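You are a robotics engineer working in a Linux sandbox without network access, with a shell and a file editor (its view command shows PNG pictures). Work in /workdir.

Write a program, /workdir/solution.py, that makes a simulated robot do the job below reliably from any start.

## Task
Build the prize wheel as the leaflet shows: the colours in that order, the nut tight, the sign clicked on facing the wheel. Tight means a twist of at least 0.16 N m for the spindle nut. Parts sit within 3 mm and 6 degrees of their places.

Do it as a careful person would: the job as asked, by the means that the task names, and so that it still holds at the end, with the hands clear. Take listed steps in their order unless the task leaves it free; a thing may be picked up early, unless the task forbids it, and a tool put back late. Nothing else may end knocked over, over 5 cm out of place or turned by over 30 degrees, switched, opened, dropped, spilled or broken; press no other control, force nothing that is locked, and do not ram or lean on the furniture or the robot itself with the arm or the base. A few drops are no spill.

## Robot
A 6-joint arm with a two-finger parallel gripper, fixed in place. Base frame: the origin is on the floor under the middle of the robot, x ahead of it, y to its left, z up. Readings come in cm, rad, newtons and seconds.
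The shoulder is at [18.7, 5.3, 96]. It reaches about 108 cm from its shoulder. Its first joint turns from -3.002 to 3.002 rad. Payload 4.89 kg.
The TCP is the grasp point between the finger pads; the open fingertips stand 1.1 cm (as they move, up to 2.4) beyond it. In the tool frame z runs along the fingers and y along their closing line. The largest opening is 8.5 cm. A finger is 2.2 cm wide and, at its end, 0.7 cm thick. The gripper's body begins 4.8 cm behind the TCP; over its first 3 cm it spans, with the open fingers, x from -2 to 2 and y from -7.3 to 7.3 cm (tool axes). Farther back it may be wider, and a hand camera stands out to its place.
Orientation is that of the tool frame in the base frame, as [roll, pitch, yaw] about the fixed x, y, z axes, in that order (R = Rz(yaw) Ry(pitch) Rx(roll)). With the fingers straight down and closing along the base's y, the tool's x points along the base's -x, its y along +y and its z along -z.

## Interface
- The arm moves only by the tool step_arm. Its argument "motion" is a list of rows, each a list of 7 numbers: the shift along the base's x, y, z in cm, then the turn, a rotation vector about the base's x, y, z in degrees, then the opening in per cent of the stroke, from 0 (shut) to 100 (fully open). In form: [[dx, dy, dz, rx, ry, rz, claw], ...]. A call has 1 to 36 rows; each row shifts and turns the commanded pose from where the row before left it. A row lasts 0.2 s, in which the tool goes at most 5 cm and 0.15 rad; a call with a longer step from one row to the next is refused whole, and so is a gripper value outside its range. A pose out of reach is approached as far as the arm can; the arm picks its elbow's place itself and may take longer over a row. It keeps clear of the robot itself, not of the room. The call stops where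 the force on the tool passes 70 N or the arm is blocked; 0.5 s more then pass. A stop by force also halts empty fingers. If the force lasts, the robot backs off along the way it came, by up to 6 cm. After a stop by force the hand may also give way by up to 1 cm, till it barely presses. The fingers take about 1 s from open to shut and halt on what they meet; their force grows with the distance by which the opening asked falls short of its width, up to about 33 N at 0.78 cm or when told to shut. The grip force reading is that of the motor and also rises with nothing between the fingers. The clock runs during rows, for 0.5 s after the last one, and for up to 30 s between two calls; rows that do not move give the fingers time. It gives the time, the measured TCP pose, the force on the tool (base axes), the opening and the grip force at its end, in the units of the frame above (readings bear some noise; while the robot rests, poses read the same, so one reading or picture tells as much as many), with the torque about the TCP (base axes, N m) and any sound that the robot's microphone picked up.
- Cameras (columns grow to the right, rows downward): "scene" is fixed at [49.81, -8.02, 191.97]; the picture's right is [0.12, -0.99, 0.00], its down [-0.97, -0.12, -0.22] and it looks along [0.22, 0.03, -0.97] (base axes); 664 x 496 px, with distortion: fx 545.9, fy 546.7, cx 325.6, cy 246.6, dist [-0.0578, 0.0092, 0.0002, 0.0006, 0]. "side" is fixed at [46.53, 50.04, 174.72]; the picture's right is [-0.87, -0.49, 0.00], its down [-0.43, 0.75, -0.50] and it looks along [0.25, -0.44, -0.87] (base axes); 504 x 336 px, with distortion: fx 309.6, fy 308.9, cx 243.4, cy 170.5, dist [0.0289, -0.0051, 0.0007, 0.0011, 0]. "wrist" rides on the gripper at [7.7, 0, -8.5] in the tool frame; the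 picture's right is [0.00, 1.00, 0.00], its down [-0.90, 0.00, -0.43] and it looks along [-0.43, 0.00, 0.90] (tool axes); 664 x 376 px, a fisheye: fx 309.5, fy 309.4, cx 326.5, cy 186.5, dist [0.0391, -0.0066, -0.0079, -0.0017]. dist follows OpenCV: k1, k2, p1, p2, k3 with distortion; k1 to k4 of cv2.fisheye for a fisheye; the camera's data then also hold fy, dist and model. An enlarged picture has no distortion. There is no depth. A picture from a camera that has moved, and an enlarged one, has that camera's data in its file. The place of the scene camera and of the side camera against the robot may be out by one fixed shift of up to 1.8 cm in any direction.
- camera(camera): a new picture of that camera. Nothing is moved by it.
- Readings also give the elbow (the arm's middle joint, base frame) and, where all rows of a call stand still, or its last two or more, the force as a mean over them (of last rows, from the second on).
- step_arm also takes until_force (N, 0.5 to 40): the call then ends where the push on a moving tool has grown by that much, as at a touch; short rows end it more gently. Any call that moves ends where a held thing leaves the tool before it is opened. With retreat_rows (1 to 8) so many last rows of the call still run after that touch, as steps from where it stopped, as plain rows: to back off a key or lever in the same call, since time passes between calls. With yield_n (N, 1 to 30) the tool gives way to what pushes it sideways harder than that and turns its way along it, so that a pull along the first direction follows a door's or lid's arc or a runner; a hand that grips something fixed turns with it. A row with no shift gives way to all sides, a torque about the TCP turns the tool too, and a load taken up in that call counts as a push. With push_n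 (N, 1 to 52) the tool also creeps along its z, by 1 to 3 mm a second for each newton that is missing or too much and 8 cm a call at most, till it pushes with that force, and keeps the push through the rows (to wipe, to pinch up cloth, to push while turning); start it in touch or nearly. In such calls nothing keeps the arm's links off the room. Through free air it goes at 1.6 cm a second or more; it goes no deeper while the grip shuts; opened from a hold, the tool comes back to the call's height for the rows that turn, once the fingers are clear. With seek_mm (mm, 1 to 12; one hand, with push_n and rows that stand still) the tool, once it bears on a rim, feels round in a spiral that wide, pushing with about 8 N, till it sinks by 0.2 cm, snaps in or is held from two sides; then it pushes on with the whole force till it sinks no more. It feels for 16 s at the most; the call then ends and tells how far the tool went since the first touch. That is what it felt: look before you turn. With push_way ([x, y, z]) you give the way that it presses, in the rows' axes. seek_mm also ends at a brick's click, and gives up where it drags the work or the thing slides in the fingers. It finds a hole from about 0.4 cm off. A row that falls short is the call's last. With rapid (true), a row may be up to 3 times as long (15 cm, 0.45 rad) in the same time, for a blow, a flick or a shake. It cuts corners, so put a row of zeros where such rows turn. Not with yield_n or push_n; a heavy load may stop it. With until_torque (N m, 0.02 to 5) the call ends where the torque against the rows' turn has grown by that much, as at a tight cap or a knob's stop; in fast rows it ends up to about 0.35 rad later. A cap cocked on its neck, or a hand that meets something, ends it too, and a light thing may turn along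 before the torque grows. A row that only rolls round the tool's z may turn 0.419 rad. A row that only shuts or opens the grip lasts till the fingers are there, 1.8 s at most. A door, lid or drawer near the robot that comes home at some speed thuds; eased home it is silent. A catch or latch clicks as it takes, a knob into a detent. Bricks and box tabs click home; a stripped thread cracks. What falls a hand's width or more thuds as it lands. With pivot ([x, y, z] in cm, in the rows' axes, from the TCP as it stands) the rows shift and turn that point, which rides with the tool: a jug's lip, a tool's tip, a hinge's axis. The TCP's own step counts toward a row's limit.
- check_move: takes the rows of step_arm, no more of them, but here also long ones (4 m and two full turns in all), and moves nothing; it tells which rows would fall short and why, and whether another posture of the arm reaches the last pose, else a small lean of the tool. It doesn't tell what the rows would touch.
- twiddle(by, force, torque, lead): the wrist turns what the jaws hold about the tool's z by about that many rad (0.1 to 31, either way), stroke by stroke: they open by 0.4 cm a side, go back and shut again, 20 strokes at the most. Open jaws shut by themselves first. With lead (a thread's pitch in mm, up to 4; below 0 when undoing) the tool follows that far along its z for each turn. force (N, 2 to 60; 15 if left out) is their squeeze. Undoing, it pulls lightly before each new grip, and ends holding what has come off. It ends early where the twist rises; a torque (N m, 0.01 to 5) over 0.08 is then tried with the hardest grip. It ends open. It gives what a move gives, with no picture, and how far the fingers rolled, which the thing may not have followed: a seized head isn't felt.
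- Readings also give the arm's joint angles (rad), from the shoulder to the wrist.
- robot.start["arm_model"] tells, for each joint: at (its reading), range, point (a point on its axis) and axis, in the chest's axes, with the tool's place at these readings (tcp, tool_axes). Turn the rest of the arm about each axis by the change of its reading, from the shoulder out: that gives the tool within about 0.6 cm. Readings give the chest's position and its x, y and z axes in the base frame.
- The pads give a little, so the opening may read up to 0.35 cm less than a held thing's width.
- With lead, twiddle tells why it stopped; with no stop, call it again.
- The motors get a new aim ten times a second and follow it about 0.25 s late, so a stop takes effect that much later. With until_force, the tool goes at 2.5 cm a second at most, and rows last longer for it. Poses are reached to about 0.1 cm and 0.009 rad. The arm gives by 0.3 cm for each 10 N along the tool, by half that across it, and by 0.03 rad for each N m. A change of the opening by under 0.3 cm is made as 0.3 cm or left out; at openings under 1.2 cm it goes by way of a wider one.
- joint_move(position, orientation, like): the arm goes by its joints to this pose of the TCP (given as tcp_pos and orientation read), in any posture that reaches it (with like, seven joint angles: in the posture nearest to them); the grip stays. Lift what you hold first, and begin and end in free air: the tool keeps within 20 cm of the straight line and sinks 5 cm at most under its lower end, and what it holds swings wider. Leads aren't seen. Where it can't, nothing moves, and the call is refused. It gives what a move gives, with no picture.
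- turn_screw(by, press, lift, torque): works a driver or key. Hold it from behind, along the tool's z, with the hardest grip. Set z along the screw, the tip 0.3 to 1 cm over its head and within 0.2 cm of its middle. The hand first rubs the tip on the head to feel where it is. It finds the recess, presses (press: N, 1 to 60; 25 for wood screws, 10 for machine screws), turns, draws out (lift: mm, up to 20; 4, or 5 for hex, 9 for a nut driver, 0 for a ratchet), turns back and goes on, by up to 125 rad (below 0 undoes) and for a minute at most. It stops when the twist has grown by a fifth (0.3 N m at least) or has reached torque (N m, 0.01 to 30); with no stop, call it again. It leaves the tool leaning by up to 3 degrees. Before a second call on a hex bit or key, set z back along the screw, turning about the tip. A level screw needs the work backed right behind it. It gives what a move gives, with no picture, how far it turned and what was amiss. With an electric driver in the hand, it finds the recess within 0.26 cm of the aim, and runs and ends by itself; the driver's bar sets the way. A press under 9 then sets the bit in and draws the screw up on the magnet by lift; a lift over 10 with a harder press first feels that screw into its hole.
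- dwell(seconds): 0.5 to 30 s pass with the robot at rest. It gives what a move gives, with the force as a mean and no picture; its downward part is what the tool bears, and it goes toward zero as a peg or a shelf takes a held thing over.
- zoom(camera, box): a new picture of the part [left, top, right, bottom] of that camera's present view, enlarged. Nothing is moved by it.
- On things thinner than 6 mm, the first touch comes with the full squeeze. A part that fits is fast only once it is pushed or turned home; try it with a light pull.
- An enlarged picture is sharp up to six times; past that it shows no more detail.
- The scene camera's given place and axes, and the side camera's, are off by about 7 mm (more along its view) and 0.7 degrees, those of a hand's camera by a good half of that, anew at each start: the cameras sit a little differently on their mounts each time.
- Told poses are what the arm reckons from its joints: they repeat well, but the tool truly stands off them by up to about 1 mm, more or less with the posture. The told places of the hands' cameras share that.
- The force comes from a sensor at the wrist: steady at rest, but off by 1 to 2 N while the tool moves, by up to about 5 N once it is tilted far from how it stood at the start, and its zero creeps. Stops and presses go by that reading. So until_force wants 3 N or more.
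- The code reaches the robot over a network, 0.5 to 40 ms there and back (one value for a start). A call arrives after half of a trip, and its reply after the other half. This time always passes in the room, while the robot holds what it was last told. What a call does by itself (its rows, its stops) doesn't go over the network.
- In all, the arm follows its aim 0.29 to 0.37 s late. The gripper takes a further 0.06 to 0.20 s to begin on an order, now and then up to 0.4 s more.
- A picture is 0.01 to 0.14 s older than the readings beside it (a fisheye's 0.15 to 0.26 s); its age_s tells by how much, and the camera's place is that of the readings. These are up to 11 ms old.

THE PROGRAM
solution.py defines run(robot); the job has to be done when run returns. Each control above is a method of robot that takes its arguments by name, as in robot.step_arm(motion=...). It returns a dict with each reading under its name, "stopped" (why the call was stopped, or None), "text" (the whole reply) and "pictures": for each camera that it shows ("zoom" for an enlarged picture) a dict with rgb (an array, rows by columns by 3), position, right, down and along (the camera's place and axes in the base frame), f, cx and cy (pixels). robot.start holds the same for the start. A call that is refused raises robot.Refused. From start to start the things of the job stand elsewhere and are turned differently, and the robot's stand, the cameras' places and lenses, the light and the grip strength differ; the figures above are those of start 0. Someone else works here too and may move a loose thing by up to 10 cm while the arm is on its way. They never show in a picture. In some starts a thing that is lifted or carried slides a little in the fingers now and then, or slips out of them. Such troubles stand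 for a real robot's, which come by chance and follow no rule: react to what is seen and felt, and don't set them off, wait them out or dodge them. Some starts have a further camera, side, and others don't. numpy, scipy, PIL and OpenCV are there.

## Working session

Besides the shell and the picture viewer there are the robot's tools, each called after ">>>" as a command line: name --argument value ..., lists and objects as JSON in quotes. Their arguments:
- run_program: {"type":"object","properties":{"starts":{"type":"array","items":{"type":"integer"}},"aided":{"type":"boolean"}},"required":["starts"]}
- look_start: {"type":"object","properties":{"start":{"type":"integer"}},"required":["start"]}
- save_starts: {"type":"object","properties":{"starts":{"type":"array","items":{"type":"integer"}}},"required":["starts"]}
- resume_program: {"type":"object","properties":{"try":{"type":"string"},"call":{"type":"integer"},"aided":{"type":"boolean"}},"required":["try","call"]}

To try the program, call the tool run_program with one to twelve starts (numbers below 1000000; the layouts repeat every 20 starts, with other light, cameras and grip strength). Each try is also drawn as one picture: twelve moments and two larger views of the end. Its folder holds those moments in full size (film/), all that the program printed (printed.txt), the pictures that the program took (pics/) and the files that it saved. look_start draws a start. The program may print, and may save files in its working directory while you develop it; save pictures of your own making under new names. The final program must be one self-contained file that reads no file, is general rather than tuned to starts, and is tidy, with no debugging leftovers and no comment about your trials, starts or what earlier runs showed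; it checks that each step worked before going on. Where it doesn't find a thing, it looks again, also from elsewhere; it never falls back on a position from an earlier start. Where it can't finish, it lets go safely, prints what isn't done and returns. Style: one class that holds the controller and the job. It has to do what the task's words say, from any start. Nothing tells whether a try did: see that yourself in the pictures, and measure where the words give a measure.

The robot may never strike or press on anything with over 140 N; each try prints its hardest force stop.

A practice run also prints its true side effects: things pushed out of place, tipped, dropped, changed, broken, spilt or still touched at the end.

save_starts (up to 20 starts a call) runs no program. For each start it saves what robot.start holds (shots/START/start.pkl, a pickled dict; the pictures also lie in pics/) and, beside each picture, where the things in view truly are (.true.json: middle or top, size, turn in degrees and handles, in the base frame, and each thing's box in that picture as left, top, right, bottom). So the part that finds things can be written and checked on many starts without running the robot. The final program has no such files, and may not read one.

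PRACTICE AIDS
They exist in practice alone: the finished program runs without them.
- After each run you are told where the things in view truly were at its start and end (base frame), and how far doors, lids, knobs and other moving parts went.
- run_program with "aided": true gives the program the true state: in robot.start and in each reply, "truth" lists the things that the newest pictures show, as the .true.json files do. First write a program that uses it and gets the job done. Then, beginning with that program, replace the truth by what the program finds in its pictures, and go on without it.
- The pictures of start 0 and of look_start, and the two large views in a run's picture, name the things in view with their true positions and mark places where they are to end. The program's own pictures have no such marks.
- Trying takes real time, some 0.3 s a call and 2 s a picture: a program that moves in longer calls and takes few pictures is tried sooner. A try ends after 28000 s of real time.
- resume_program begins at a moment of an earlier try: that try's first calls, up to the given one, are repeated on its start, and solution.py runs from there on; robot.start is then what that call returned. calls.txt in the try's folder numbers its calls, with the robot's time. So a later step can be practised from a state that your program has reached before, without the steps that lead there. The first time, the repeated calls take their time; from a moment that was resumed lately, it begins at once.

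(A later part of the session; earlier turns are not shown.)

```bash
cd /workdir; ls; wc -l src/*.py
```

```text
a.jpg
base.py
collect.py
core.py
dev.py
drop.py
e0.py
e1.py
e2.py
e20.py
e21.py
e22.py
e23.py
e24.py
e3.py
e4.py
ed.py
geo.py
l2.sh
lv.py
mc.py
mk.sh
mont.py
off.py
pics
r16.sh
rs.sh
runs
rv.py
shots
solution.py
src
start0
sv.py
t1.py
t10.py
t11.py
t12.py
t13.py
t14.py
t15.py
t16.py
t17.py
t18.py
t2.py
t20.py
t21.py
t22.py
t23.py
t24.py
t25.py
t26.py
t27.py
t28.py
t29.py
t3.py
t30.py
t31.py
t32.py
t33.py
t34.py
t4.py
t5.py
t6.py
t7.py
t8.py
t9.py
v
vis.py
  189 src/10_geometry.py
  216 src/20_models.py
  275 src/30_vision.py
  266 src/40_arm.py
  239 src/50_find.py
  300 src/60_handle.py
  150 src/70_job.py
 1635 total
```

```bash
cd /workdir; cat src/10_geometry.py src/20_models.py
```

```text
"""Builds the prize wheel that the leaflet shows.

Every part has a 3-D model whose edges are fitted to pictures. A part is found, gripped, measured
again in the fingers, put in its place under force control and then checked by camera.
Lengths are in cm, and poses are 4 x 4 matrices in the base frame unless their name says otherwise.
"""
import itertools

import cv2
import numpy as np
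from scipy.optimize import least_squares, linear_sum_assignment
from scipy.spatial.transform import Rotation

X, Y, Z = np.eye(3)
FINGERS_DOWN = np.diag([-1.0, 1.0, -1.0, 1.0])


# ---------------------------------------------------------------- poses and solids

def frame(place=(0, 0, 0), turn=(0, 0, 0)):
    pose = np.eye(4)
    pose[:3, :3] = cv2.Rodrigues(np.array(turn, float))[0]
    pose[:3, 3] = place
    return pose


def turned(axis, degrees):
    return frame(turn=np.radians(degrees) * axis)


def inverse(pose):
    result = np.eye(4)
    result[:3, :3] = pose[:3, :3].T
    result[:3, 3] = -pose[:3, :3].T @ pose[:3, 3]
    return result


def apply(pose, points):
    return np.asarray(points, float) @ pose[:3, :3].T + pose[:3, 3]


def shifted(pose, by):
    return frame(by) @ pose


def unit(vectors):
    return vectors / np.maximum(np.linalg.norm(vectors, axis=-1, keepdims=True), 1e-12)


def turn_between(first, second):
    """Rotation vector, in base axes, that takes the first pose's axes to the second's."""
    return Rotation.from_matrix(second[:3, :3] @ first[:3, :3].T).as_rotvec()


def angle(first, second):
    return np.degrees(np.arccos(np.clip(first @ second, -1, 1)))


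def tilt(pose):
    return angle(pose[:3, 2], Z)


def heading(vector):
    return np.degrees(np.arctan2(vector[1], vector[0]))


def wrapped(degrees, period=360.0):
    return (degrees + period / 2) % period - period / 2


def nudged(pose, step, pivot):
    """The pose shifted by step[:3] and turned by step[3:] about the pivot."""
    return frame(pivot + step[:3], step[3:]) @ frame(-pivot) @ pose


def aligned(pose, direction, pivot):
    """The pose turned about the pivot, the shortest way, till its z axis has the direction."""
    turn = unit(np.cross(pose[:3, 2], direction)) * np.radians(angle(pose[:3, 2], direction))
    return nudged(pose, np.r_[0, 0, 0, turn], pivot)


def circle(radius, sides=40, at=(0, 0)):
    a = np.arange(sides) * 2 * np.pi / sides
    return np.c_[np.cos(a), np.sin(a)] * radius + at


def rectangle(width, length, at=(0, 0)):
    return np.array([[-width, -length], [width, -length], [width, length], [-width, length]]) / 2 + at


def arc(radius, start, end, count):
    a = np.radians(np.linspace(start, end, count))
    return radius * np.c_[np.cos(a), np.sin(a)]


def prism(outline, low, high, step, rims=(0, 1), sides=True, solid=True, pose=np.eye(4)):
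    """A convex prism: samples of its edges, and its faces as planes.

    An edge sample is a row of place, direction and the normals of the two faces that meet there;
    the normals are zero where the edge is sharp, and so shows from every side.
    """
    corners = np.asarray(outline, float)
    spans = np.roll(corners, -1, 0) - corners
    ends = np.r_[0, np.cumsum(np.linalg.norm(spans, axis=1))]
    along = np.c_[unit(spans), np.zeros(len(spans))]
    normals = np.cross(along, Z)
    count = max(12, int(ends[-1] / step))
    run = (np.arange(count) + 0.5) / count * ends[-1]
    side = np.searchsorted(ends, run) - 1
    rim = corners[side] + along[side, :2] * (run - ends[side])[:, None]
    rows = [np.c_[rim, np.full(count, (low, high)[k]), along[side], np.zeros((count, 6))] for k in rims]
    if sides:
        count = max(1, int((high - low) / step))
        for k, corner in enumerate(corners):
            faces = np.r_[normals[k - 1], normals[k]] * (normals[k - 1] @ normals[k] > 0.85)
            rows += [np.r_[corner, low + (j + 0.5) / count * (high - low), Z, faces][None] for j in range(count)]
    hull = np.vstack([np.c_[corners, np.full(len(corners), z)] for z in (low, high)])
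    planes = np.vstack([np.c_[normals, (normals[:, :2] * corners).sum(1)], [0, 0, 1, high], [0, 0, -1, -low]])
    middle = (hull.min(0) + hull.max(0)) / 2
    solids = [(planes, middle, np.linalg.norm(hull - middle, axis=1).max(), hull)] if solid else []
    return placed({'edges': np.vstack(rows + [np.zeros((0, 12))]), 'solids': solids}, pose)


def line(outline, height, step, pose=np.eye(4)):
    """The edge samples of a flat, closed line such as the rim of a hole."""
    return prism(outline, height, height, step, rims=(1,), sides=False, solid=False, pose=pose)


def placed_solids(solids, pose):
    result = []
    for planes, middle, radius, hull in solids:
        normals = planes[:, :3] @ pose[:3, :3].T
        result.append((np.c_[normals, planes[:, 3] + normals @ pose[:3, 3]], apply(pose, middle), radius,
                       apply(pose, hull)))
    return result


def placed(shape, pose):
    edges = (shape['edges'].reshape(-1, 3) @ pose[:3, :3].T).reshape(-1, 12)
    edges[:, :3] += pose[:3, 3]
    return {'edges': edges, 'solids': placed_solids(shape['solids'], pose)}


def joined(*pieces, **traits):
    solids = [solid for piece in pieces for solid in piece['solids']]
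    hull = np.vstack([solid[3] for solid in solids])
    middle = (hull.min(0) + hull.max(0)) / 2
    return dict(edges=np.vstack([piece['edges'] for piece in pieces]), solids=solids, hull=hull, middle=middle,
                radius=np.linalg.norm(hull - middle, axis=1).max(), **traits)


def distances(points, solids, within):
    """How far each point is from the nearest solid (a lower bound); 'within' where it is farther."""
    result = np.full(len(points), float(within))
    if solids:
        middles, radii = np.array([s[1] for s in solids]), np.array([s[2] for s in solids])
        rough = np.linalg.norm(points[:, None] - middles, axis=2) - radii
        for k in np.flatnonzero((rough < within).any(0)):
            planes = solids[k][0]
            result = np.minimum(result, np.maximum((points @ planes[:, :3].T - planes[:, 3]).max(1), rough[:, k]))
    return result


def ray_misses(points, eye, middles):
    """How far the lines of sight from the eye to the points pass from each of the middles."""
    rays, offsets = points - eye, middles - eye
    lengths = np.linalg.norm(rays, axis=1, keepdims=True)
    along = rays / lengths @ offsets.T
    near = np.clip(along, 0, lengths)
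    return np.sqrt(np.maximum((offsets ** 2).sum(1) - 2 * along * near + near ** 2, 0))


def hidden(points, eye, solids, balls=None):
    """Which points lie behind one of the solids or balls, seen from the eye."""
    result = np.zeros(len(points), bool)
    if balls is not None:
        result |= (ray_misses(points, eye, balls[:, :3]) < balls[:, 3] + 0.12).any(1)
    if solids:
        near = ray_misses(points, eye, np.array([s[1] for s in solids])) < [s[2] for s in solids]
        for k in np.flatnonzero(near.any(0)):
            planes, rows = solids[k][0], np.flatnonzero(near[:, k] & ~result)
            height = points[rows] @ planes[:, :3].T - planes[:, 3] + 0.03
            drop = height - (planes[:, :3] @ eye - planes[:, 3] + 0.03)
            crossing = height / np.where(np.abs(drop) < 1e-9, 1e-9, drop)
            enters = np.where(drop > -1e-9, crossing, 0).max(1, initial=0)
            result[rows] = enters < np.where(drop <= -1e-9, crossing, 1).min(1, initial=1)
    return result


# ---------------------------------------------------------------- the kit and the hand

# Each part's own frame stands as it does in the finished wheel: z up, y from the spindle to the post.
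# rests: the turns in which a part can lie. period: the turn about z after which it looks the same.
# spots: points on its surface that show its colour.
UPRIGHT = np.eye(4)
RIM = joined(prism(circle(10.0, 96), 0, 1.12, 0.5, rims=(), sides=False), line(circle(10.0, 96), 1.17, 0.4),
             line(circle(9.58, 96), 1.17, 0.5))
PEG = joined(prism(circle(0.594, 24, (0, 7.81)), 0.79, 2.63, 0.15, rims=(0,)),
             line(circle(0.44, 24, (0, 7.81)), 2.77, 0.06))
COVER_FACES = joined(prism(circle(2.494, 64), 0, 2.0, 1, rims=(), sides=False), line(circle(0.63), 2.0, 0.08),
                     line(circle(2.18), 0, 0.2))
SHAPES = {
    'foot': joined(
        prism(np.vstack([arc(8.36, 136.3, 403.7, 50), [[1.96, 14.15], [-1.96, 14.15]]]), 0, 1.25, 0.4, sides=False),
        prism(circle(0.59, 24), 1.25, 6.42, 0.15), prism(circle(0.4, 24), 6.6, 7.7, 0.1, rims=()),
        line(circle(0.29), 7.82, 0.15), prism(rectangle(2.78, 2.78, (0, 12.34)), 1.25, 3.22, 0.2),
        line(rectangle(1.65, 1.65, (0, 12.34)), 3.22, 0.2),
        rests=[UPRIGHT], period=360, sure=0.42,
        spots=np.c_[np.vstack([circle(5.0, 12), [(x, y) for x in (-2.3, 2.3) for y in (11, 12)]]), np.full(16, 1.25)]),
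    'wheel': joined(
        RIM, prism(circle(1.6), 1.12, 2.97, 0.2, rims=(1,)), line(circle(0.61), 2.97, 0.15),
        *[line(rectangle(0.24, 7.6, (0, 5.6)), 1.12, 0.5, turned(Z, 22.5 + 45 * k)) for k in range(8)],
        rests=[UPRIGHT], period=45, spots=np.c_[circle(6.0, 8), np.full(8, 1.13)]),
    'collar': joined(
        prism(circle(1.594), 0, 1.6, 0.1), line(circle(0.63), 0, 0.1), line(circle(0.63), 1.6, 0.1),
        rests=[UPRIGHT, turned(X, 90)], period=0,
        spots=np.vstack([np.c_[circle(r, 12), np.full(12, z)] for r, z in ((1.1, 0), (1.6, 0.8), (1.1, 1.6))])),
    'cover': joined(
        COVER_FACES, prism(circle(2.494, 64), 0, 2.0, 0.14, solid=False),
        rests=[UPRIGHT, turned(X, 90)], period=0,
        spots=np.vstack([np.c_[circle(r, 12), np.full(12, z)] for r, z in ((1.6, 0), (2.5, 1.0), (1.6, 2.0))])),
    'nut': joined(
        prism(circle(1.402, 12), 0.4, 1.5, 0.08), prism(circle(0.8, 24), 0, 0.4, 0.08, rims=(0,)),
        line(circle(0.43), 0, 0.08), line(circle(0.43), 1.5, 0.08),
        rests=[UPRIGHT, turned(X, 90) @ turned(Z, 15)], period=30,
        spots=np.vstack([np.c_[circle(r, 12), np.full(12, z)] for r, z in ((1.1, 0.4), (1.4, 0.95), (0.9, 1.5))])),
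    'post': joined(
        prism(rectangle(1.555, 1.555), 0, 5.97, 0.15), prism(rectangle(0.957, 0.957), 5.97, 8.55, 0.1),
        line(rectangle(1.555, 1.555), 0, 0.07),
        rests=[UPRIGHT, turned(X, 90)], period=90,
        spots=np.vstack([np.c_[circle(0.79, 4), np.full(4, z)] for z in (2.5, 4.0, 5.5)] + [8.55 * Z])),
    'arrow': joined(
        prism(rectangle(2.42, 2.42), 0, 1.17, 0.12), line(rectangle(1.05, 1.05), 1.17, 0.1),
        prism([[0, -5.145], [1.197, -1.21], [-1.197, -1.21]], 0, 1.15, 0.12),
        rests=[UPRIGHT], period=360,
        spots=np.array([[x, y, z] for x, y in ((-0.85, 0), (0.85, 0), (0, 0.85), (0, -1.8), (0, -2.6), (0, -3.4))
                        for z in (0, 1.17)])),
    'sign': joined(
        prism(rectangle(2.42, 2.42), 0.02, 1.97, 0.15), prism(rectangle(6.945, 0.555), 2.0, 5.95, 0.15),
        rests=[UPRIGHT, turned(X, 103), turned(X, 125)], period=180,
        spots=np.array([[x, y, z] for x in (-2.9, 2.9) for y, z in ((-0.28, 2.5), (0.28, 2.5), (0, 5.95))]
                       + [[x, y, z] for x in (-0.6, 0.6) for y, z in ((-1.21, 1), (1.21, 1), (-0.8, 1.97), (0.8, 1.97))])),
    'wedge': joined(
        prism(np.vstack([[[-0.553, 1.85], [0.553, 1.85]], arc(9.38, 68.7, 111.3, 12)]), 0, 0.79, 0.15), PEG,
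        rests=[UPRIGHT], period=360,
        spots=np.array([[x * side, y, z] for x, y in ((0.3, 2.6), (0.5, 3.4), (0.3, 4.2), (2.2, 7.6), (2.5, 8.3),
                                                      (1.6, 8.5)) for side in (-1, 1) for z in (0, 0.79)])),
    'board': joined(prism(rectangle(29.8, 23.85), 0, 0.9, 0.5, rims=(1,), sides=False),
                    rests=[UPRIGHT], period=180, yaws=range(-90, 90, 3),
                    spots=np.array([[x, y, 0.9] for x in np.linspace(-13.5, 13.5, 6) for y in (-10.7, 10.7)])),
    'leaflet': joined(
        prism(rectangle(41.6, 30.0, (0, 15.0)), -0.3, 0, 0.8, rims=(1,), sides=False),
        *[line(rectangle(9.9, 8.6, (x, y)), 0, 1.2) for x in (-15.0, -4.97, 5.07, 15.1) for y in (5.1, 13.85, 22.6)],
        line(circle(2.84, at=(15.2, 3.96)), 0, 0.3),
        rests=[turned(X, 60.75)], period=360, yaws=range(-126, -53, 3),
        spots=np.array([[x, y, 0] for x in (-19.2, -9.2, 0.9, 10.9) for y in (1.5, 10.3, 19.0)])),
}
POST_HOLDER, SIGN_PEG = np.array([-8.5, -9.75, 0.9]), np.array([13.25, 8.4, 0.9])
RACK = (prism(rectangle(2.75, 2.75, POST_HOLDER[:2]), 0.9, 2.45, 1)['solids']
        + prism(circle(0.5, 8, SIGN_PEG[:2]), 0.9, 2.3, 1)['solids'])
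LEAFLET_PROP = prism([[-0.5, 30.0], [-0.5, 0.0], [26.0, 14.6]], -21, 21, 9, pose=turned(Y, 90))['solids']
COLOUR_DISC = np.array([15.2, 3.96, 0])

WEDGES = ('red', 'orange', 'yellow', 'green', 'blue', 'pink', 'white', 'black')
TILES = list(itertools.product((48, 72, 96), range(-60, 61, 24)))
LEAFLET_TILES = list(itertools.product(range(76, 120, 12), range(-36, 37, 12)))
VIEW_PAIRS = (((-12, 0), (18, 0)), ((15, 80), (-12, 0)), ((15, -80), (-12, 0)), ((18, 0), (15, 80)))
CALIBRATION_VIEWS = ((-12, 0, 0), (-12, 0, -15), (-12, 0, 15), (18, 0, 0), (12, -75, 0), (-25, -80, 0), (-25, 80, 0),
                     (12, 75, 0))
BOARDS = ('wheel board', 'wedge board')
STROKE, FINGER_WIDTH = 8.5, 2.2

# Colours in the terms of tone(), then the spreads of hue and of lightness; metal mirrors what is near it.
TONES = {
    'red': (0.30, 0.155, -0.6, 0.035, 0.4), 'orange': (0.26, 0.26, -0.43, 0.035, 0.4),
    'yellow': (0.075, 0.275, -0.17, 0.035, 0.4), 'green': (-0.21, 0.065, -0.74, 0.04, 0.4),
    'blue': (-0.08, -0.26, -0.57, 0.04, 0.4), 'pink': (0.155, 0.015, -0.16, 0.035, 0.4),
    'white': (0.01, 0.015, 0.1, 0.03, 0.3), 'black': (0, -0.01, -1.1, 0.03, 0.4),
    'foot': (0, -0.01, -1.0, 0.03, 0.3), 'wheel': (0, 0, 0, 0.03, 0.3), 'nut': (0, 0, -1.15, 0.03, 0.4),
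    'collar': (0.105, 0.29, -0.45, 0.04, 0.7), 'cover': (0, 0.01, -0.3, 0.06, 1.5),
    'post': (0.02, 0.04, -0.3, 0.05, 1.0), 'arrow': (0.34, 0.18, -0.65, 0.04, 0.4),
    'sign': (0.085, 0.32, -0.33, 0.04, 0.6), 'board': (0.07, 0.125, -0.26, 0.04, 0.4),
    'leaflet': (0.01, 0.02, -0.12, 0.04, 0.5),
}


def kind(name):
    return 'wedge' if name in WEDGES else name.split()[-1]


def shape_of(name):
    return SHAPES[kind(name)]


def fingertip(gap):
    """How far the fingertips stand beyond the TCP at this opening."""
    return float(np.interp(gap, (0, 2.1, 3.46, 5.13, 6.84, 8.5), (2.42, 2.39, 2.29, 2.05, 1.69, 1.1)))


def hand_balls(gap):
    """The hand as balls (x, y, z, radius) in the tool frame."""
    tip, half = fingertip(gap), gap / 2
    balls = [(x, side * (half + 0.35), tip - back, 0.35) for back in np.arange(0.35, 3.7, 0.55)
             for x in (-0.75, -0.25, 0.25, 0.75) for side in (-1, 1)]
    for side in (-1, 1):
        balls += [(x, side * (half + out), tip - back, radius) for x in (-0.45, 0.45)
                  for out, back, radius in ((0.6, 1.9, 0.55), (0.8, 2.7, 0.7), (1.1, 3.6, 0.9), (1.4, 4.7, 1.2))]
        balls += [(0, side * (half + 1.5), tip - 6.0, 1.7), (0, side * (half / 2 + 3.0), -6.4, 2.1),
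                  (0, side * 4.8, -8.6, 2.4), (0, side * 2.0, -6.9, 2.2)]
    balls += [(x, side * (half + out), tip, 0) for x in (-1.1, 1.1) for out in (0, 0.7) for side in (-1, 1)]
    balls += [(0, 0, -9.5, 4.0), (0, 0, -14.0, 4.6), (0, 0, -19.0, 4.8)]
    return np.array(balls)


CAMERA_BALLS = np.array([(x, y, z, 2.0) for x, z in ((8.5, -9.6), (5.5, -11.0)) for y in (-2.6, 0, 2.6)])


def grips(point, width, depth, turns, swings=(0, 12, 24, 36, 48, 56), rises=(0, 0.25), price=0.0, hold=UPRIGHT):
    """Ways to hold a part, as (price, tool pose in the part's frame, opening).

    The fingers come down the z of 'hold', close along its y across the point and reach 'depth' below it.
    They are turned about that z, and swung about the closing line through their lower corner.
    """
    result = []
    for turn, swing, rise in itertools.product(turns, {*swings, *(-np.array(swings))}, rises):
        corner = np.copysign(FINGER_WIDTH / 2, swing) * X
        place = corner * np.cos(np.radians(swing)) ** 2 + (rise - depth) * Z
        pose = (frame(point) @ hold @ turned(Z, turn) @ frame(place) @ turned(Y, swing)
                @ frame(fingertip(width) * Z - corner) @ FINGERS_DOWN)
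        result.append((price + abs(swing) / 25 + 2 * rise, pose, width))
    return result


def spares(shape, grip):
    """Whether the opened fingers keep off the part."""
    balls = hand_balls(grip[2] + 1)
    return (distances(apply(grip[1], balls[:, :3]), shape['solids'], 9) - balls[:, 3]).min() > 0.25


def fallen_grips(height, width, depth, turns, lean, **options):
    """Makeshift grips across the axis of a part that lies with this lean."""
    return [grip for turn in turns for grip in grips((0, 0, height), width, depth, (90, 270), price=MAKESHIFT,
                                                     hold=turned(Z, turn) @ turned(X, lean), **options)]


def flat_grips(point, thickness, turn):
    """Makeshift grips on the two faces of a flat part, from the edge that the turn leads to."""
    return grips(point, thickness, 0.6, (0, 180), (0, 20, 40), (0, 0.7), MAKESHIFT + 3, turned(Z, turn) @ turned(X, 90))


# A grip with this price or more will do for carrying a part, but not for fitting it.
MAKESHIFT = 2.0
GRIPS = {
    'collar': (grips((0, 0, 0.8), 3.2, 0.5, range(0, 360, 15), rises=(0, 0.25, 0.55))
               + fallen_grips(0.8, 3.2, 0.8, range(0, 360, 30), 90, swings=(0, 20, 40))),
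    'wheel': grips((0, 0, 2.2), 3.2, 0.8, range(0, 360, 15), swings=(0, 12, 24)),
    'wedge': ([grip for turn in range(-180, 180, 15)
               for grip in grips((0, 7.81, 1.9), 1.19, 0.8, [90 + turn], price=abs(turn) / 200)]
              + flat_grips((1.85, 6.8, 0.4), 0.79, 67.5) + flat_grips((-1.85, 6.8, 0.4), 0.79, -67.5)
              + grips((0, 5.6, 0.4), 7.5, 0.3, (0, 180), price=MAKESHIFT + 4, hold=turned(Y, 180))),
    'cover': (grips((0, 0, 1.0), 5.0, 0.6, range(0, 360, 15))
              + fallen_grips(1.0, 5.0, 0.8, range(0, 360, 30), 90, swings=(0, 20, 40))
              + fallen_grips(1.0, 5.0, 0.6, range(0, 180, 30), 180)),
    'nut': (grips((0, 0, 0.95), 2.71, 0.55, range(15, 360, 30), swings=(0,), rises=(0, 0.15))
            + grips((0, 0, 0.95), 2.71, 0.7, range(15, 360, 30), swings=(12, 24, 36, 48, 56), price=MAKESHIFT)
            + fallen_grips(0.95, 2.71, 0.7, range(15, 360, 30), 90, swings=(0, 20, 40))
            + fallen_grips(0.95, 2.71, 0.35, range(15, 180, 30), 180)),
    'post': (grips((0, 0, 4.8), 1.56, 1.0, range(0, 360, 90), swings=(0, 12, 24, 36), rises=(0,))
             + [grip for height in (3.5, 4.8, 1.4)
                for grip in fallen_grips(height, 1.56, 0.55, range(0, 360, 90), 90, rises=(0, 0.25, 0.8))]),
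    'arrow': (grips((0, 0, 0.6), 2.42, 0.35, (90, 270))
              + flat_grips((0, 0, 0.6), 1.17, 90) + flat_grips((0, 0, 0.6), 1.17, -90)),
    'sign': (grips((0, 0, 4.6), 0.56, 1.0, (0, 180), swings=(0, 12, 24), rises=(0,))
             + [grip for side in (-1, 1) for height, width, depth, price in
                ((3.2, 6.95, 0.7, 0), (2.5, 6.95, 0.7, 1), (0.6, 2.42, 0.5, 0), (0.2, 2.42, 0, 1))
                for grip in grips((0, 0, height), width, depth, (90, 270), range(0, 61, 10), price=MAKESHIFT + price,
                                  hold=turned(X, 90 * side)) if spares(SHAPES['sign'], grip)]
             + [grip for side in (-1, 1) for grip in grips((0, 0.47 * side, 2.98), 6.1, 0.35, (0, 180), rises=(0,),
                                                           price=MAKESHIFT + 4, hold=turned(X, 103 * side))]),
}

# The turns in which a part is put down between two grips, each stage one step farther from upright.
# A flat part is leaned on its edge so that it falls the right way up.
STAGES = {
    'collar': [[turned(X, 90)]], 'wheel': [], 'post': [[turned(X, 90)]], 'sign': [[turned(X, 103)]],
    'cover': [[turned(X, 90)], [turned(X, 180)]], 'nut': [[turned(X, 90) @ turned(Z, 15)], [turned(X, 180)]],
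    'wedge': [[turned(Y, lean * side) @ turned(Z, 22.5 * side) for side in (-1, 1)] for lean in (60, 90)],
    'arrow': [[turned(Y, 55 * side) for side in (-1, 1)]],
}

# For each part: what carries it, its place there, how far it slides in, and the push (N) that takes it home.
SEATS = {
    'collar': ('foot', (0, 0, 1.2), 6.6, 10), 'wheel': ('foot', (0, 0, 2.8), 5.0, 10),
    'wedge': ('wheel', (0, 0, 0.6), 0.6, 0), 'cover': ('foot', (0, 0, 4.4), 3.4, 10),
    'nut': ('foot', (0, 0, 6.6), 1.2, 8), 'post': ('foot', (0, 12.34, 1.2), 2.0, 12),
    'arrow': ('post', (0, 0, 6.0), 2.6, 10), 'sign': ('post', (0, 0, 7.2), 1.4, 10),
}
# For each carrier: its freedom in a fit, and the turns from which fits start.
PLAY = {'foot': ((0.3, 0.002, 0.02, 3), range(-8, 9, 2)), 'wheel': ((0.2, 0.02, 0.5, 6), np.arange(-22.5, 22.5, 4.5)),
        'post': ((0.05, 0.003, 0.03, 0.5), [0])}
ON_SPINDLE = ('collar', 'wheel', 'cover', 'nut')
THREAD, PITCH_MM, NUT_TWIST = 0.75, 1.25, 0.3
POCKET_PLAY, DRAG = 0.03, 4.0
DITHERS = ((0, 0), (0, -0.1), (0, 0.1), (0.1, 0), (-0.1, 0))
CLICK_PUSHES = (27, 38)
```

```bash
cd /workdir; cat src/30_vision.py
```

```text
# ---------------------------------------------------------------- pictures

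def make_view(picture, camera, white, balls=None):
    """An enlarged picture with the camera's pose, the colour of the bare table and the hand in it."""
    return dict(image=cv2.GaussianBlur(picture['rgb'].astype(np.float32), (0, 0), 0.8), f=picture['f'],
                centre=np.array([picture['cx'], picture['cy']]), camera=camera, white=white, balls=balls)


def camera_pose(picture):
    pose = np.eye(4)
    axes = np.c_[picture['right'], picture['down'], picture['along']]
    pose[:3, :3], pose[:3, 3] = Rotation.from_matrix(axes).as_matrix(), picture['position']
    return pose


def project(view, points):
    local = (points - view['camera'][:3, 3]) @ view['camera'][:3, :3]
    return local[..., :2] / np.maximum(local[..., 2:], 0.1) * view['f'] + view['centre']


def inside(view, pixels, margin=3):
    return ((pixels > margin) & (pixels < np.array(view['image'].shape[1::-1]) - 1 - margin)).all(-1)


def sample(image, pixels):
    pixels = pixels.astype(np.float32)
    return cv2.remap(image, pixels[..., 0], pixels[..., 1], cv2.INTER_LINEAR, borderMode=cv2.BORDER_REPLICATE)


def seen_edges(shape, pose, view, others=(), whole=False):
    """Places and directions of the edge samples that the view should show."""
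    eye, edges = view['camera'][:3, 3], shape['edges']
    own_eye = apply(inverse(pose), eye)
    sight = own_eye - edges[:, :3]
    edges = edges[(sight * edges[:, 6:9]).sum(1) * (sight * edges[:, 9:]).sum(1) <= 0]
    edges = edges[~hidden(edges[:, :3], own_eye, shape['solids'])]
    points, directions = apply(pose, edges[:, :3]), edges[:, 3:6] @ pose[:3, :3].T
    if whole:
        return points, directions
    shown = inside(view, project(view, points)) & ~hidden(points, eye, others, view['balls'])
    return points[shown], directions[shown]


def steps_across(view, pixels, normals, reach):
    """Offsets and strengths (0 to 1) of the four clearest steps of colour on each line."""
    offsets = np.arange(-reach - 2, reach + 3)
    lines = pixels[:, None] + offsets[:, None] * normals[:, None]
    sideways = normals[:, None, ::-1] * [1, -1]
    profile = np.mean([sample(view['image'], lines + k * sideways) for k in (-4, -2, 0, 2, 4)], 0) + 12
    slope = np.linalg.norm(profile[:, 2:] - profile[:, :-2], axis=2)
    contrast = slope[:, 1:-1] / np.linalg.norm(cv2.blur(profile, (5, 1))[:, 2:-2], axis=2)
    peaks = contrast * ((slope[:, 1:-1] >= slope[:, :-2]) & (slope[:, 1:-1] > slope[:, 2:]))
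    best, rows = np.argsort(-peaks, axis=1)[:, :4], np.arange(len(pixels))[:, None]
    before, top, after = (slope[rows, best + k] for k in range(3))
    exact = np.clip(0.5 * (before - after) / np.minimum(before - 2 * top + after, -1e-6), -0.5, 0.5)
    return best - reach + exact, np.clip((peaks[rows, best] - 0.012) / 0.05, 0, 1)


def measure_edges(shape, pose, view, others, pivot, blur):
    """For each edge sample in view: how a step of the pose moves it, and the picture's edges near it."""
    points, directions = seen_edges(shape, pose, view, others)
    if len(points) < 8:
        return None
    pixels = project(view, points)
    normals = unit(project(view, points + 0.01 * directions) - pixels)[:, ::-1] * [1, -1]
    axes = view['camera'][:3, :3]
    scales = view['f'] / ((points - view['camera'][:3, 3]) @ axes[:, 2])
    slant = -(normals * (pixels - view['centre'])).sum(1) / view['f']
    gradient = np.c_[normals, slant] @ axes.T * scales[:, None]
    scale = np.median(scales)
    width = max(blur * scale, 0.8)
    offsets, strengths = steps_across(view, pixels, normals, int(2.5 * width) + 3)
    return np.c_[gradient, np.cross(points - pivot, gradient)], offsets, strengths, width, scale


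def fit(shape, pose, views, freedom, blur=0.2, others=()):
    """Fits a shape's edges to the views, from a pose about twice 'blur' off at most.

    freedom: how far the pose may be off sideways, in height (cm), in tilt and in turn (degrees).
    Returns the pose, the share of its edges that each view confirms, and the fit's information matrix.
    """
    side, height, lean, turn = freedom
    prior = np.diag(np.r_[side, side, height, np.radians([lean, lean, turn])] ** -2.0)
    total, information = np.zeros(6), prior
    for blur in np.geomspace(blur, 0.02, 2 + int(2.2 * np.log(blur / 0.02))):
        pivot = apply(pose, shape['middle'])
        measured = [measure_edges(shape, pose, view, others, pivot, blur) for view in views]
        step = np.zeros(6)
        for _ in range(6):
            information, pull = prior.copy(), -prior @ total
            for jacobian, offsets, strengths, width, scale in filter(None, measured):
                weights = strengths * np.exp(-0.5 * ((offsets - (jacobian @ step)[:, None]) / width) ** 2)
                weights /= (weights.sum(1, keepdims=True) + 0.15) * ((0.04 * scale) ** 2 + width ** 2)
                information += jacobian.T @ (jacobian * weights.sum(1)[:, None])
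                pull += jacobian.T @ (weights * offsets).sum(1)
            step = np.linalg.solve(information, pull)
        pose, total = nudged(pose, step, pivot), total + step
    support = np.zeros(len(views))
    for k, found in enumerate(measured):
        if found:
            jacobian, offsets, strengths, _, scale = found
            close = np.exp(-0.5 * ((offsets - (jacobian @ step)[:, None]) / max(0.035 * scale, 1.0)) ** 2)
            support[k] = (np.sqrt(strengths) * close).max(1).sum() / max(len(offsets), 40)
    return pose, support, information


def tone(rgb, white):
    """Colour as red against green, yellow against blue, and lightness, all against the bare table."""
    red, green, blue = np.moveaxis((rgb + 4.0) / (white + 4.0), -1, 0)
    total = red + green + blue
    return np.stack([(red - green) / total, (red + green - 2 * blue) / total / 2, np.log(total / 3)], -1)


def unlikeness(name, rgb, white):
    """How unlike the named thing's colour these are, in squared spreads. Saturation counts for little."""
    *hue, lightness, hue_spread, spread = TONES[name.split()[-1]]
    tones, hue = tone(rgb, white), np.array(hue)
    strength = np.clip(tones[..., :2] @ hue / (hue @ hue + 1e-9), 0.7, 1.4)
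    off = np.linalg.norm(tones[..., :2] - strength[..., None] * hue, axis=-1)
    return (off / hue_spread) ** 2 + ((tones[..., 2] - lightness) / spread) ** 2


def colour_at(view, points):
    """The median colour of the view at these points."""
    return np.median(sample(view['image'], project(view, points)[None])[0], axis=0)


def shown_spots(shape, pose, eye):
    """The shape's colour spots that can be seen from the eye, weighted by how squarely they face it."""
    spots, own_eye = shape['spots'], apply(inverse(pose), eye)
    normals = unit(np.transpose([distances(spots + step, shape['solids'], 1) - distances(spots - step, shape['solids'], 1)
                                 for step in 0.05 * np.eye(3)]))
    weights = np.maximum((normals * unit(own_eye - spots)).sum(1), 0) ** 2 * ~hidden(spots, own_eye, shape['solids'])
    return apply(pose, spots), weights


def colour_match(name, pose, view, others=()):
    """From 0 to 1, how well the view shows the named thing's colour at this pose."""
    eye = view['camera'][:3, 3]
    spots, weights = shown_spots(shape_of(name), pose, eye)
    pixels = project(view, spots)
    weights = weights * (inside(view, pixels) & ~hidden(spots, eye, others, view['balls']))
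    if view['white'] is None:
        return 1.0
    if weights.sum() < 0.1:
        return 0.6
    off = unlikeness(name, sample(view['image'], pixels[None])[0], view['white'])
    return min(1.0, 1.15 * np.average(1 / (1 + (off / 7) ** 2), weights=weights))


def resting(shape, rest, spot, yaw):
    """The pose of a shape that lies in this rest with its middle above the spot."""
    pose = turned(Z, yaw) @ rest
    return shifted(pose, spot - np.r_[apply(pose, shape['middle'])[:2], apply(pose, shape['hull'])[:, 2].min()])


def lowered(shape, pose, eye, floor):
    """The pose moved along the line of sight till the shape's lowest point has the floor's height."""
    sight = apply(pose, shape['middle']) - eye
    return shifted(pose, sight * (floor - apply(pose, shape['hull'])[:, 2].min()) / sight[2])


def flattened(name, view, spot, cell, size):
    """The view laid onto a level grid round the spot, as edge directions and likeness of colour."""
    grid = np.arange(-size, size + 1) * cell
    ground = np.stack([*np.meshgrid(spot[0] + grid, spot[1] + grid), np.full((len(grid),) * 2, spot[2])], -1)
    pixels = project(view, ground)
    flat = sum(sample(view['image'], project(view, ground + 0.3 * cell * np.array([x, y, 0])))
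               for x in (-1, 1) for y in (-1, 1)) / 4
    shown = inside(view, pixels)
    light = np.linalg.norm(cv2.blur(flat, (3, 3)) + 12, axis=2, keepdims=True)
    across, down = (cv2.Sobel(flat, -1, k, 1 - k, scale=0.25) / light for k in (1, 0))
    moments = [cv2.GaussianBlur(m.sum(2) * shown, (0, 0), 1.1)
               for m in (down ** 2 - across ** 2, -2 * across * down, down ** 2 + across ** 2)]
    colour = shown * (1.0 if view['white'] is None else np.exp(-unlikeness(name, flat, view['white']) / 4))
    return np.dstack([moments[0] / (moments[2] + 0.0012), moments[1] / (moments[2] + 0.0012), colour]).astype(np.float32)


def attitudes(shape):
    """Turns, about 26 degrees apart, in which a shape that has fallen may lie or lean. A broad one only leans."""
    leans = (0, 22, 45, 68, 90, 115, 140, 162, 180) if shape['radius'] < 8 else (0, 10, 20, 32)
    return [turned(X, lean) @ turned(Z, spin) for lean in leans for spin in
            np.linspace(0, shape['period'], 1 + int(shape['period'] / 27 * np.sin(np.radians(lean))), endpoint=False)]


def search(name, shape, view, spot, half):
    """Scored poses in which a shape may rest within 'half' of the spot: its outline is slid over the view."""
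    cell = float(np.clip(shape['radius'] / 24, 0.12, 0.4))
    size, border = int(half / cell), int(min(1.5 * shape['radius'] + 1, 34) / cell)
    centre = spot + (12.0 if name == 'leaflet' else 1.0) * Z
    field = flattened(name, view, centre, cell, size + border)
    if cv2.blur(field[..., 2], (7, 7))[border // 2:-border // 2, border // 2:-border // 2].max() < 0.35:
        return []
    eye, found = view['camera'][:3, 3], []
    for rest in shape['rests']:
        period = shape['period'] if abs(rest[2, 2]) > 0.99 else 360
        for yaw in shape.get('yaws', np.arange(0, max(period, 1), 7.5 if shape['radius'] > 4 else 15)):
            pose = resting(shape, rest, spot, yaw)
            points, directions = seen_edges(shape, pose, view, whole=True)
            spots, weights = shown_spots(shape, pose, eye)
            points, ahead, spots = [(eye + (p - eye) * (centre[2] - eye[2]) / (p[:, 2:] - eye[2]) - centre)[:, :2] / cell
                                    for p in (points, points + 0.01 * directions, spots)]
            along = unit(ahead - points)
            template = np.zeros((2 * border + 1, 2 * border + 1, 3), np.float32)
            layers = ((points, along[:, 0] ** 2 - along[:, 1] ** 2), (points, 2 * along.prod(1)),
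                      (spots, 0.4 * weights / (weights.mean() + 1e-6)))
            for k, (where, value) in enumerate(layers):
                columns, rows = np.clip(np.rint(where).astype(int) + border, 0, 2 * border).T
                np.add.at(template[..., k], (rows, columns), value / max(len(where), 1))
            scores = cv2.matchTemplate(field, template, cv2.TM_CCORR)
            for _ in range(2):
                _, score, _, at = cv2.minMaxLoc(scores)
                found.append((score, shifted(pose, np.r_[(np.array(at) - size) * cell, 0])))
                cv2.circle(scores, at, int(0.6 * shape['radius'] / cell), -1, -1)
    return found


def distinct(found, shape, count, degrees=25):
    """The best few of the scored poses that aren't near copies of a better one."""
    kept = []
    for entry in sorted(found, key=lambda entry: -entry[0]):
        middle = apply(entry[1], shape['middle'])
        if not any(np.linalg.norm(middle - apply(other[1], shape['middle'])) < max(1.0, 0.25 * shape['radius'])
                   and mismatch(shape, entry[1], other[1])[1] < degrees for other in kept):
            kept.append(entry)
            if len(kept) == count:
                break
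    return kept


def mismatch(shape, pose, goal):
    """How far a pose is from the goal in cm and in degrees, but for turns that leave the shape the same."""
    distance = np.linalg.norm(apply(pose, shape['middle']) - apply(goal, shape['middle']))
    lean = angle(pose[:3, 2], goal[:3, 2])
    if not shape['period']:
        return distance, lean
    turn = heading((inverse(goal) @ aligned(pose, goal[:3, 2], pose[:3, 3]))[:3, 0])
    return distance, max(lean, abs(wrapped(turn, shape['period'])))


def lettering(view, pose):
    """The share of thin, dark strokes on the face of the sign's plate that the view shows."""
    side = np.sign(apply(inverse(pose), view['camera'][:3, 3])[1])
    across, up = np.meshgrid(np.arange(-3.1, 3.1, 0.05), np.arange(2.4, 5.5, 0.05))
    face = sample(view['image'], project(view, apply(pose, np.dstack([across, 0 * up + 0.28 * side, up]))))
    strokes = cv2.morphologyEx(np.log(face[..., :2].mean(2) + 5), cv2.MORPH_BLACKHAT, np.ones((11, 11)))
    return np.mean(strokes > 0.4)


def hand_eye(shape, pose, views):
    """Finds the wrist camera's error from several views of a shape; returns it and the shape's pose."""
    error = np.eye(4)
    for blur in (0.45, 0.1):
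        fits = []
        for view in views:
            camera = view['camera'] @ error
            seen, support, information = fit(shape, pose, [dict(view, camera=camera)], (2, 2, 4, 6), blur)
            if support[0] > 0.45:
                spread = np.linalg.inv(information) + np.diag([0.02] * 3 + [0.001] * 3) ** 2
                fits.append((view['camera'], inverse(camera) @ seen, np.linalg.cholesky(np.linalg.inv(spread)).T))
        if len(fits) < 4:
            raise RuntimeError('the wrist camera could not be calibrated')

        def residuals(values):
            lens, true = frame(values[:3], values[3:6]), nudged(pose, values[6:], pose[:3, 3])
            result = [values[:6] / [0.5, 0.5, 0.5, 0.01, 0.01, 0.01]]
            for camera, local, weight in fits:
                seen = camera @ lens @ local
                shift = apply(true, shape['middle']) - apply(seen, shape['middle'])
                result.append(weight @ np.r_[shift, turn_between(seen, true)])
            return np.concatenate(result)

        values = least_squares(residuals, np.zeros(12), loss='soft_l1', f_scale=2).x
        error, pose = frame(values[:3], values[3:6]), nudged(pose, values[6:], pose[:3, 3])
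    return error, pose
```

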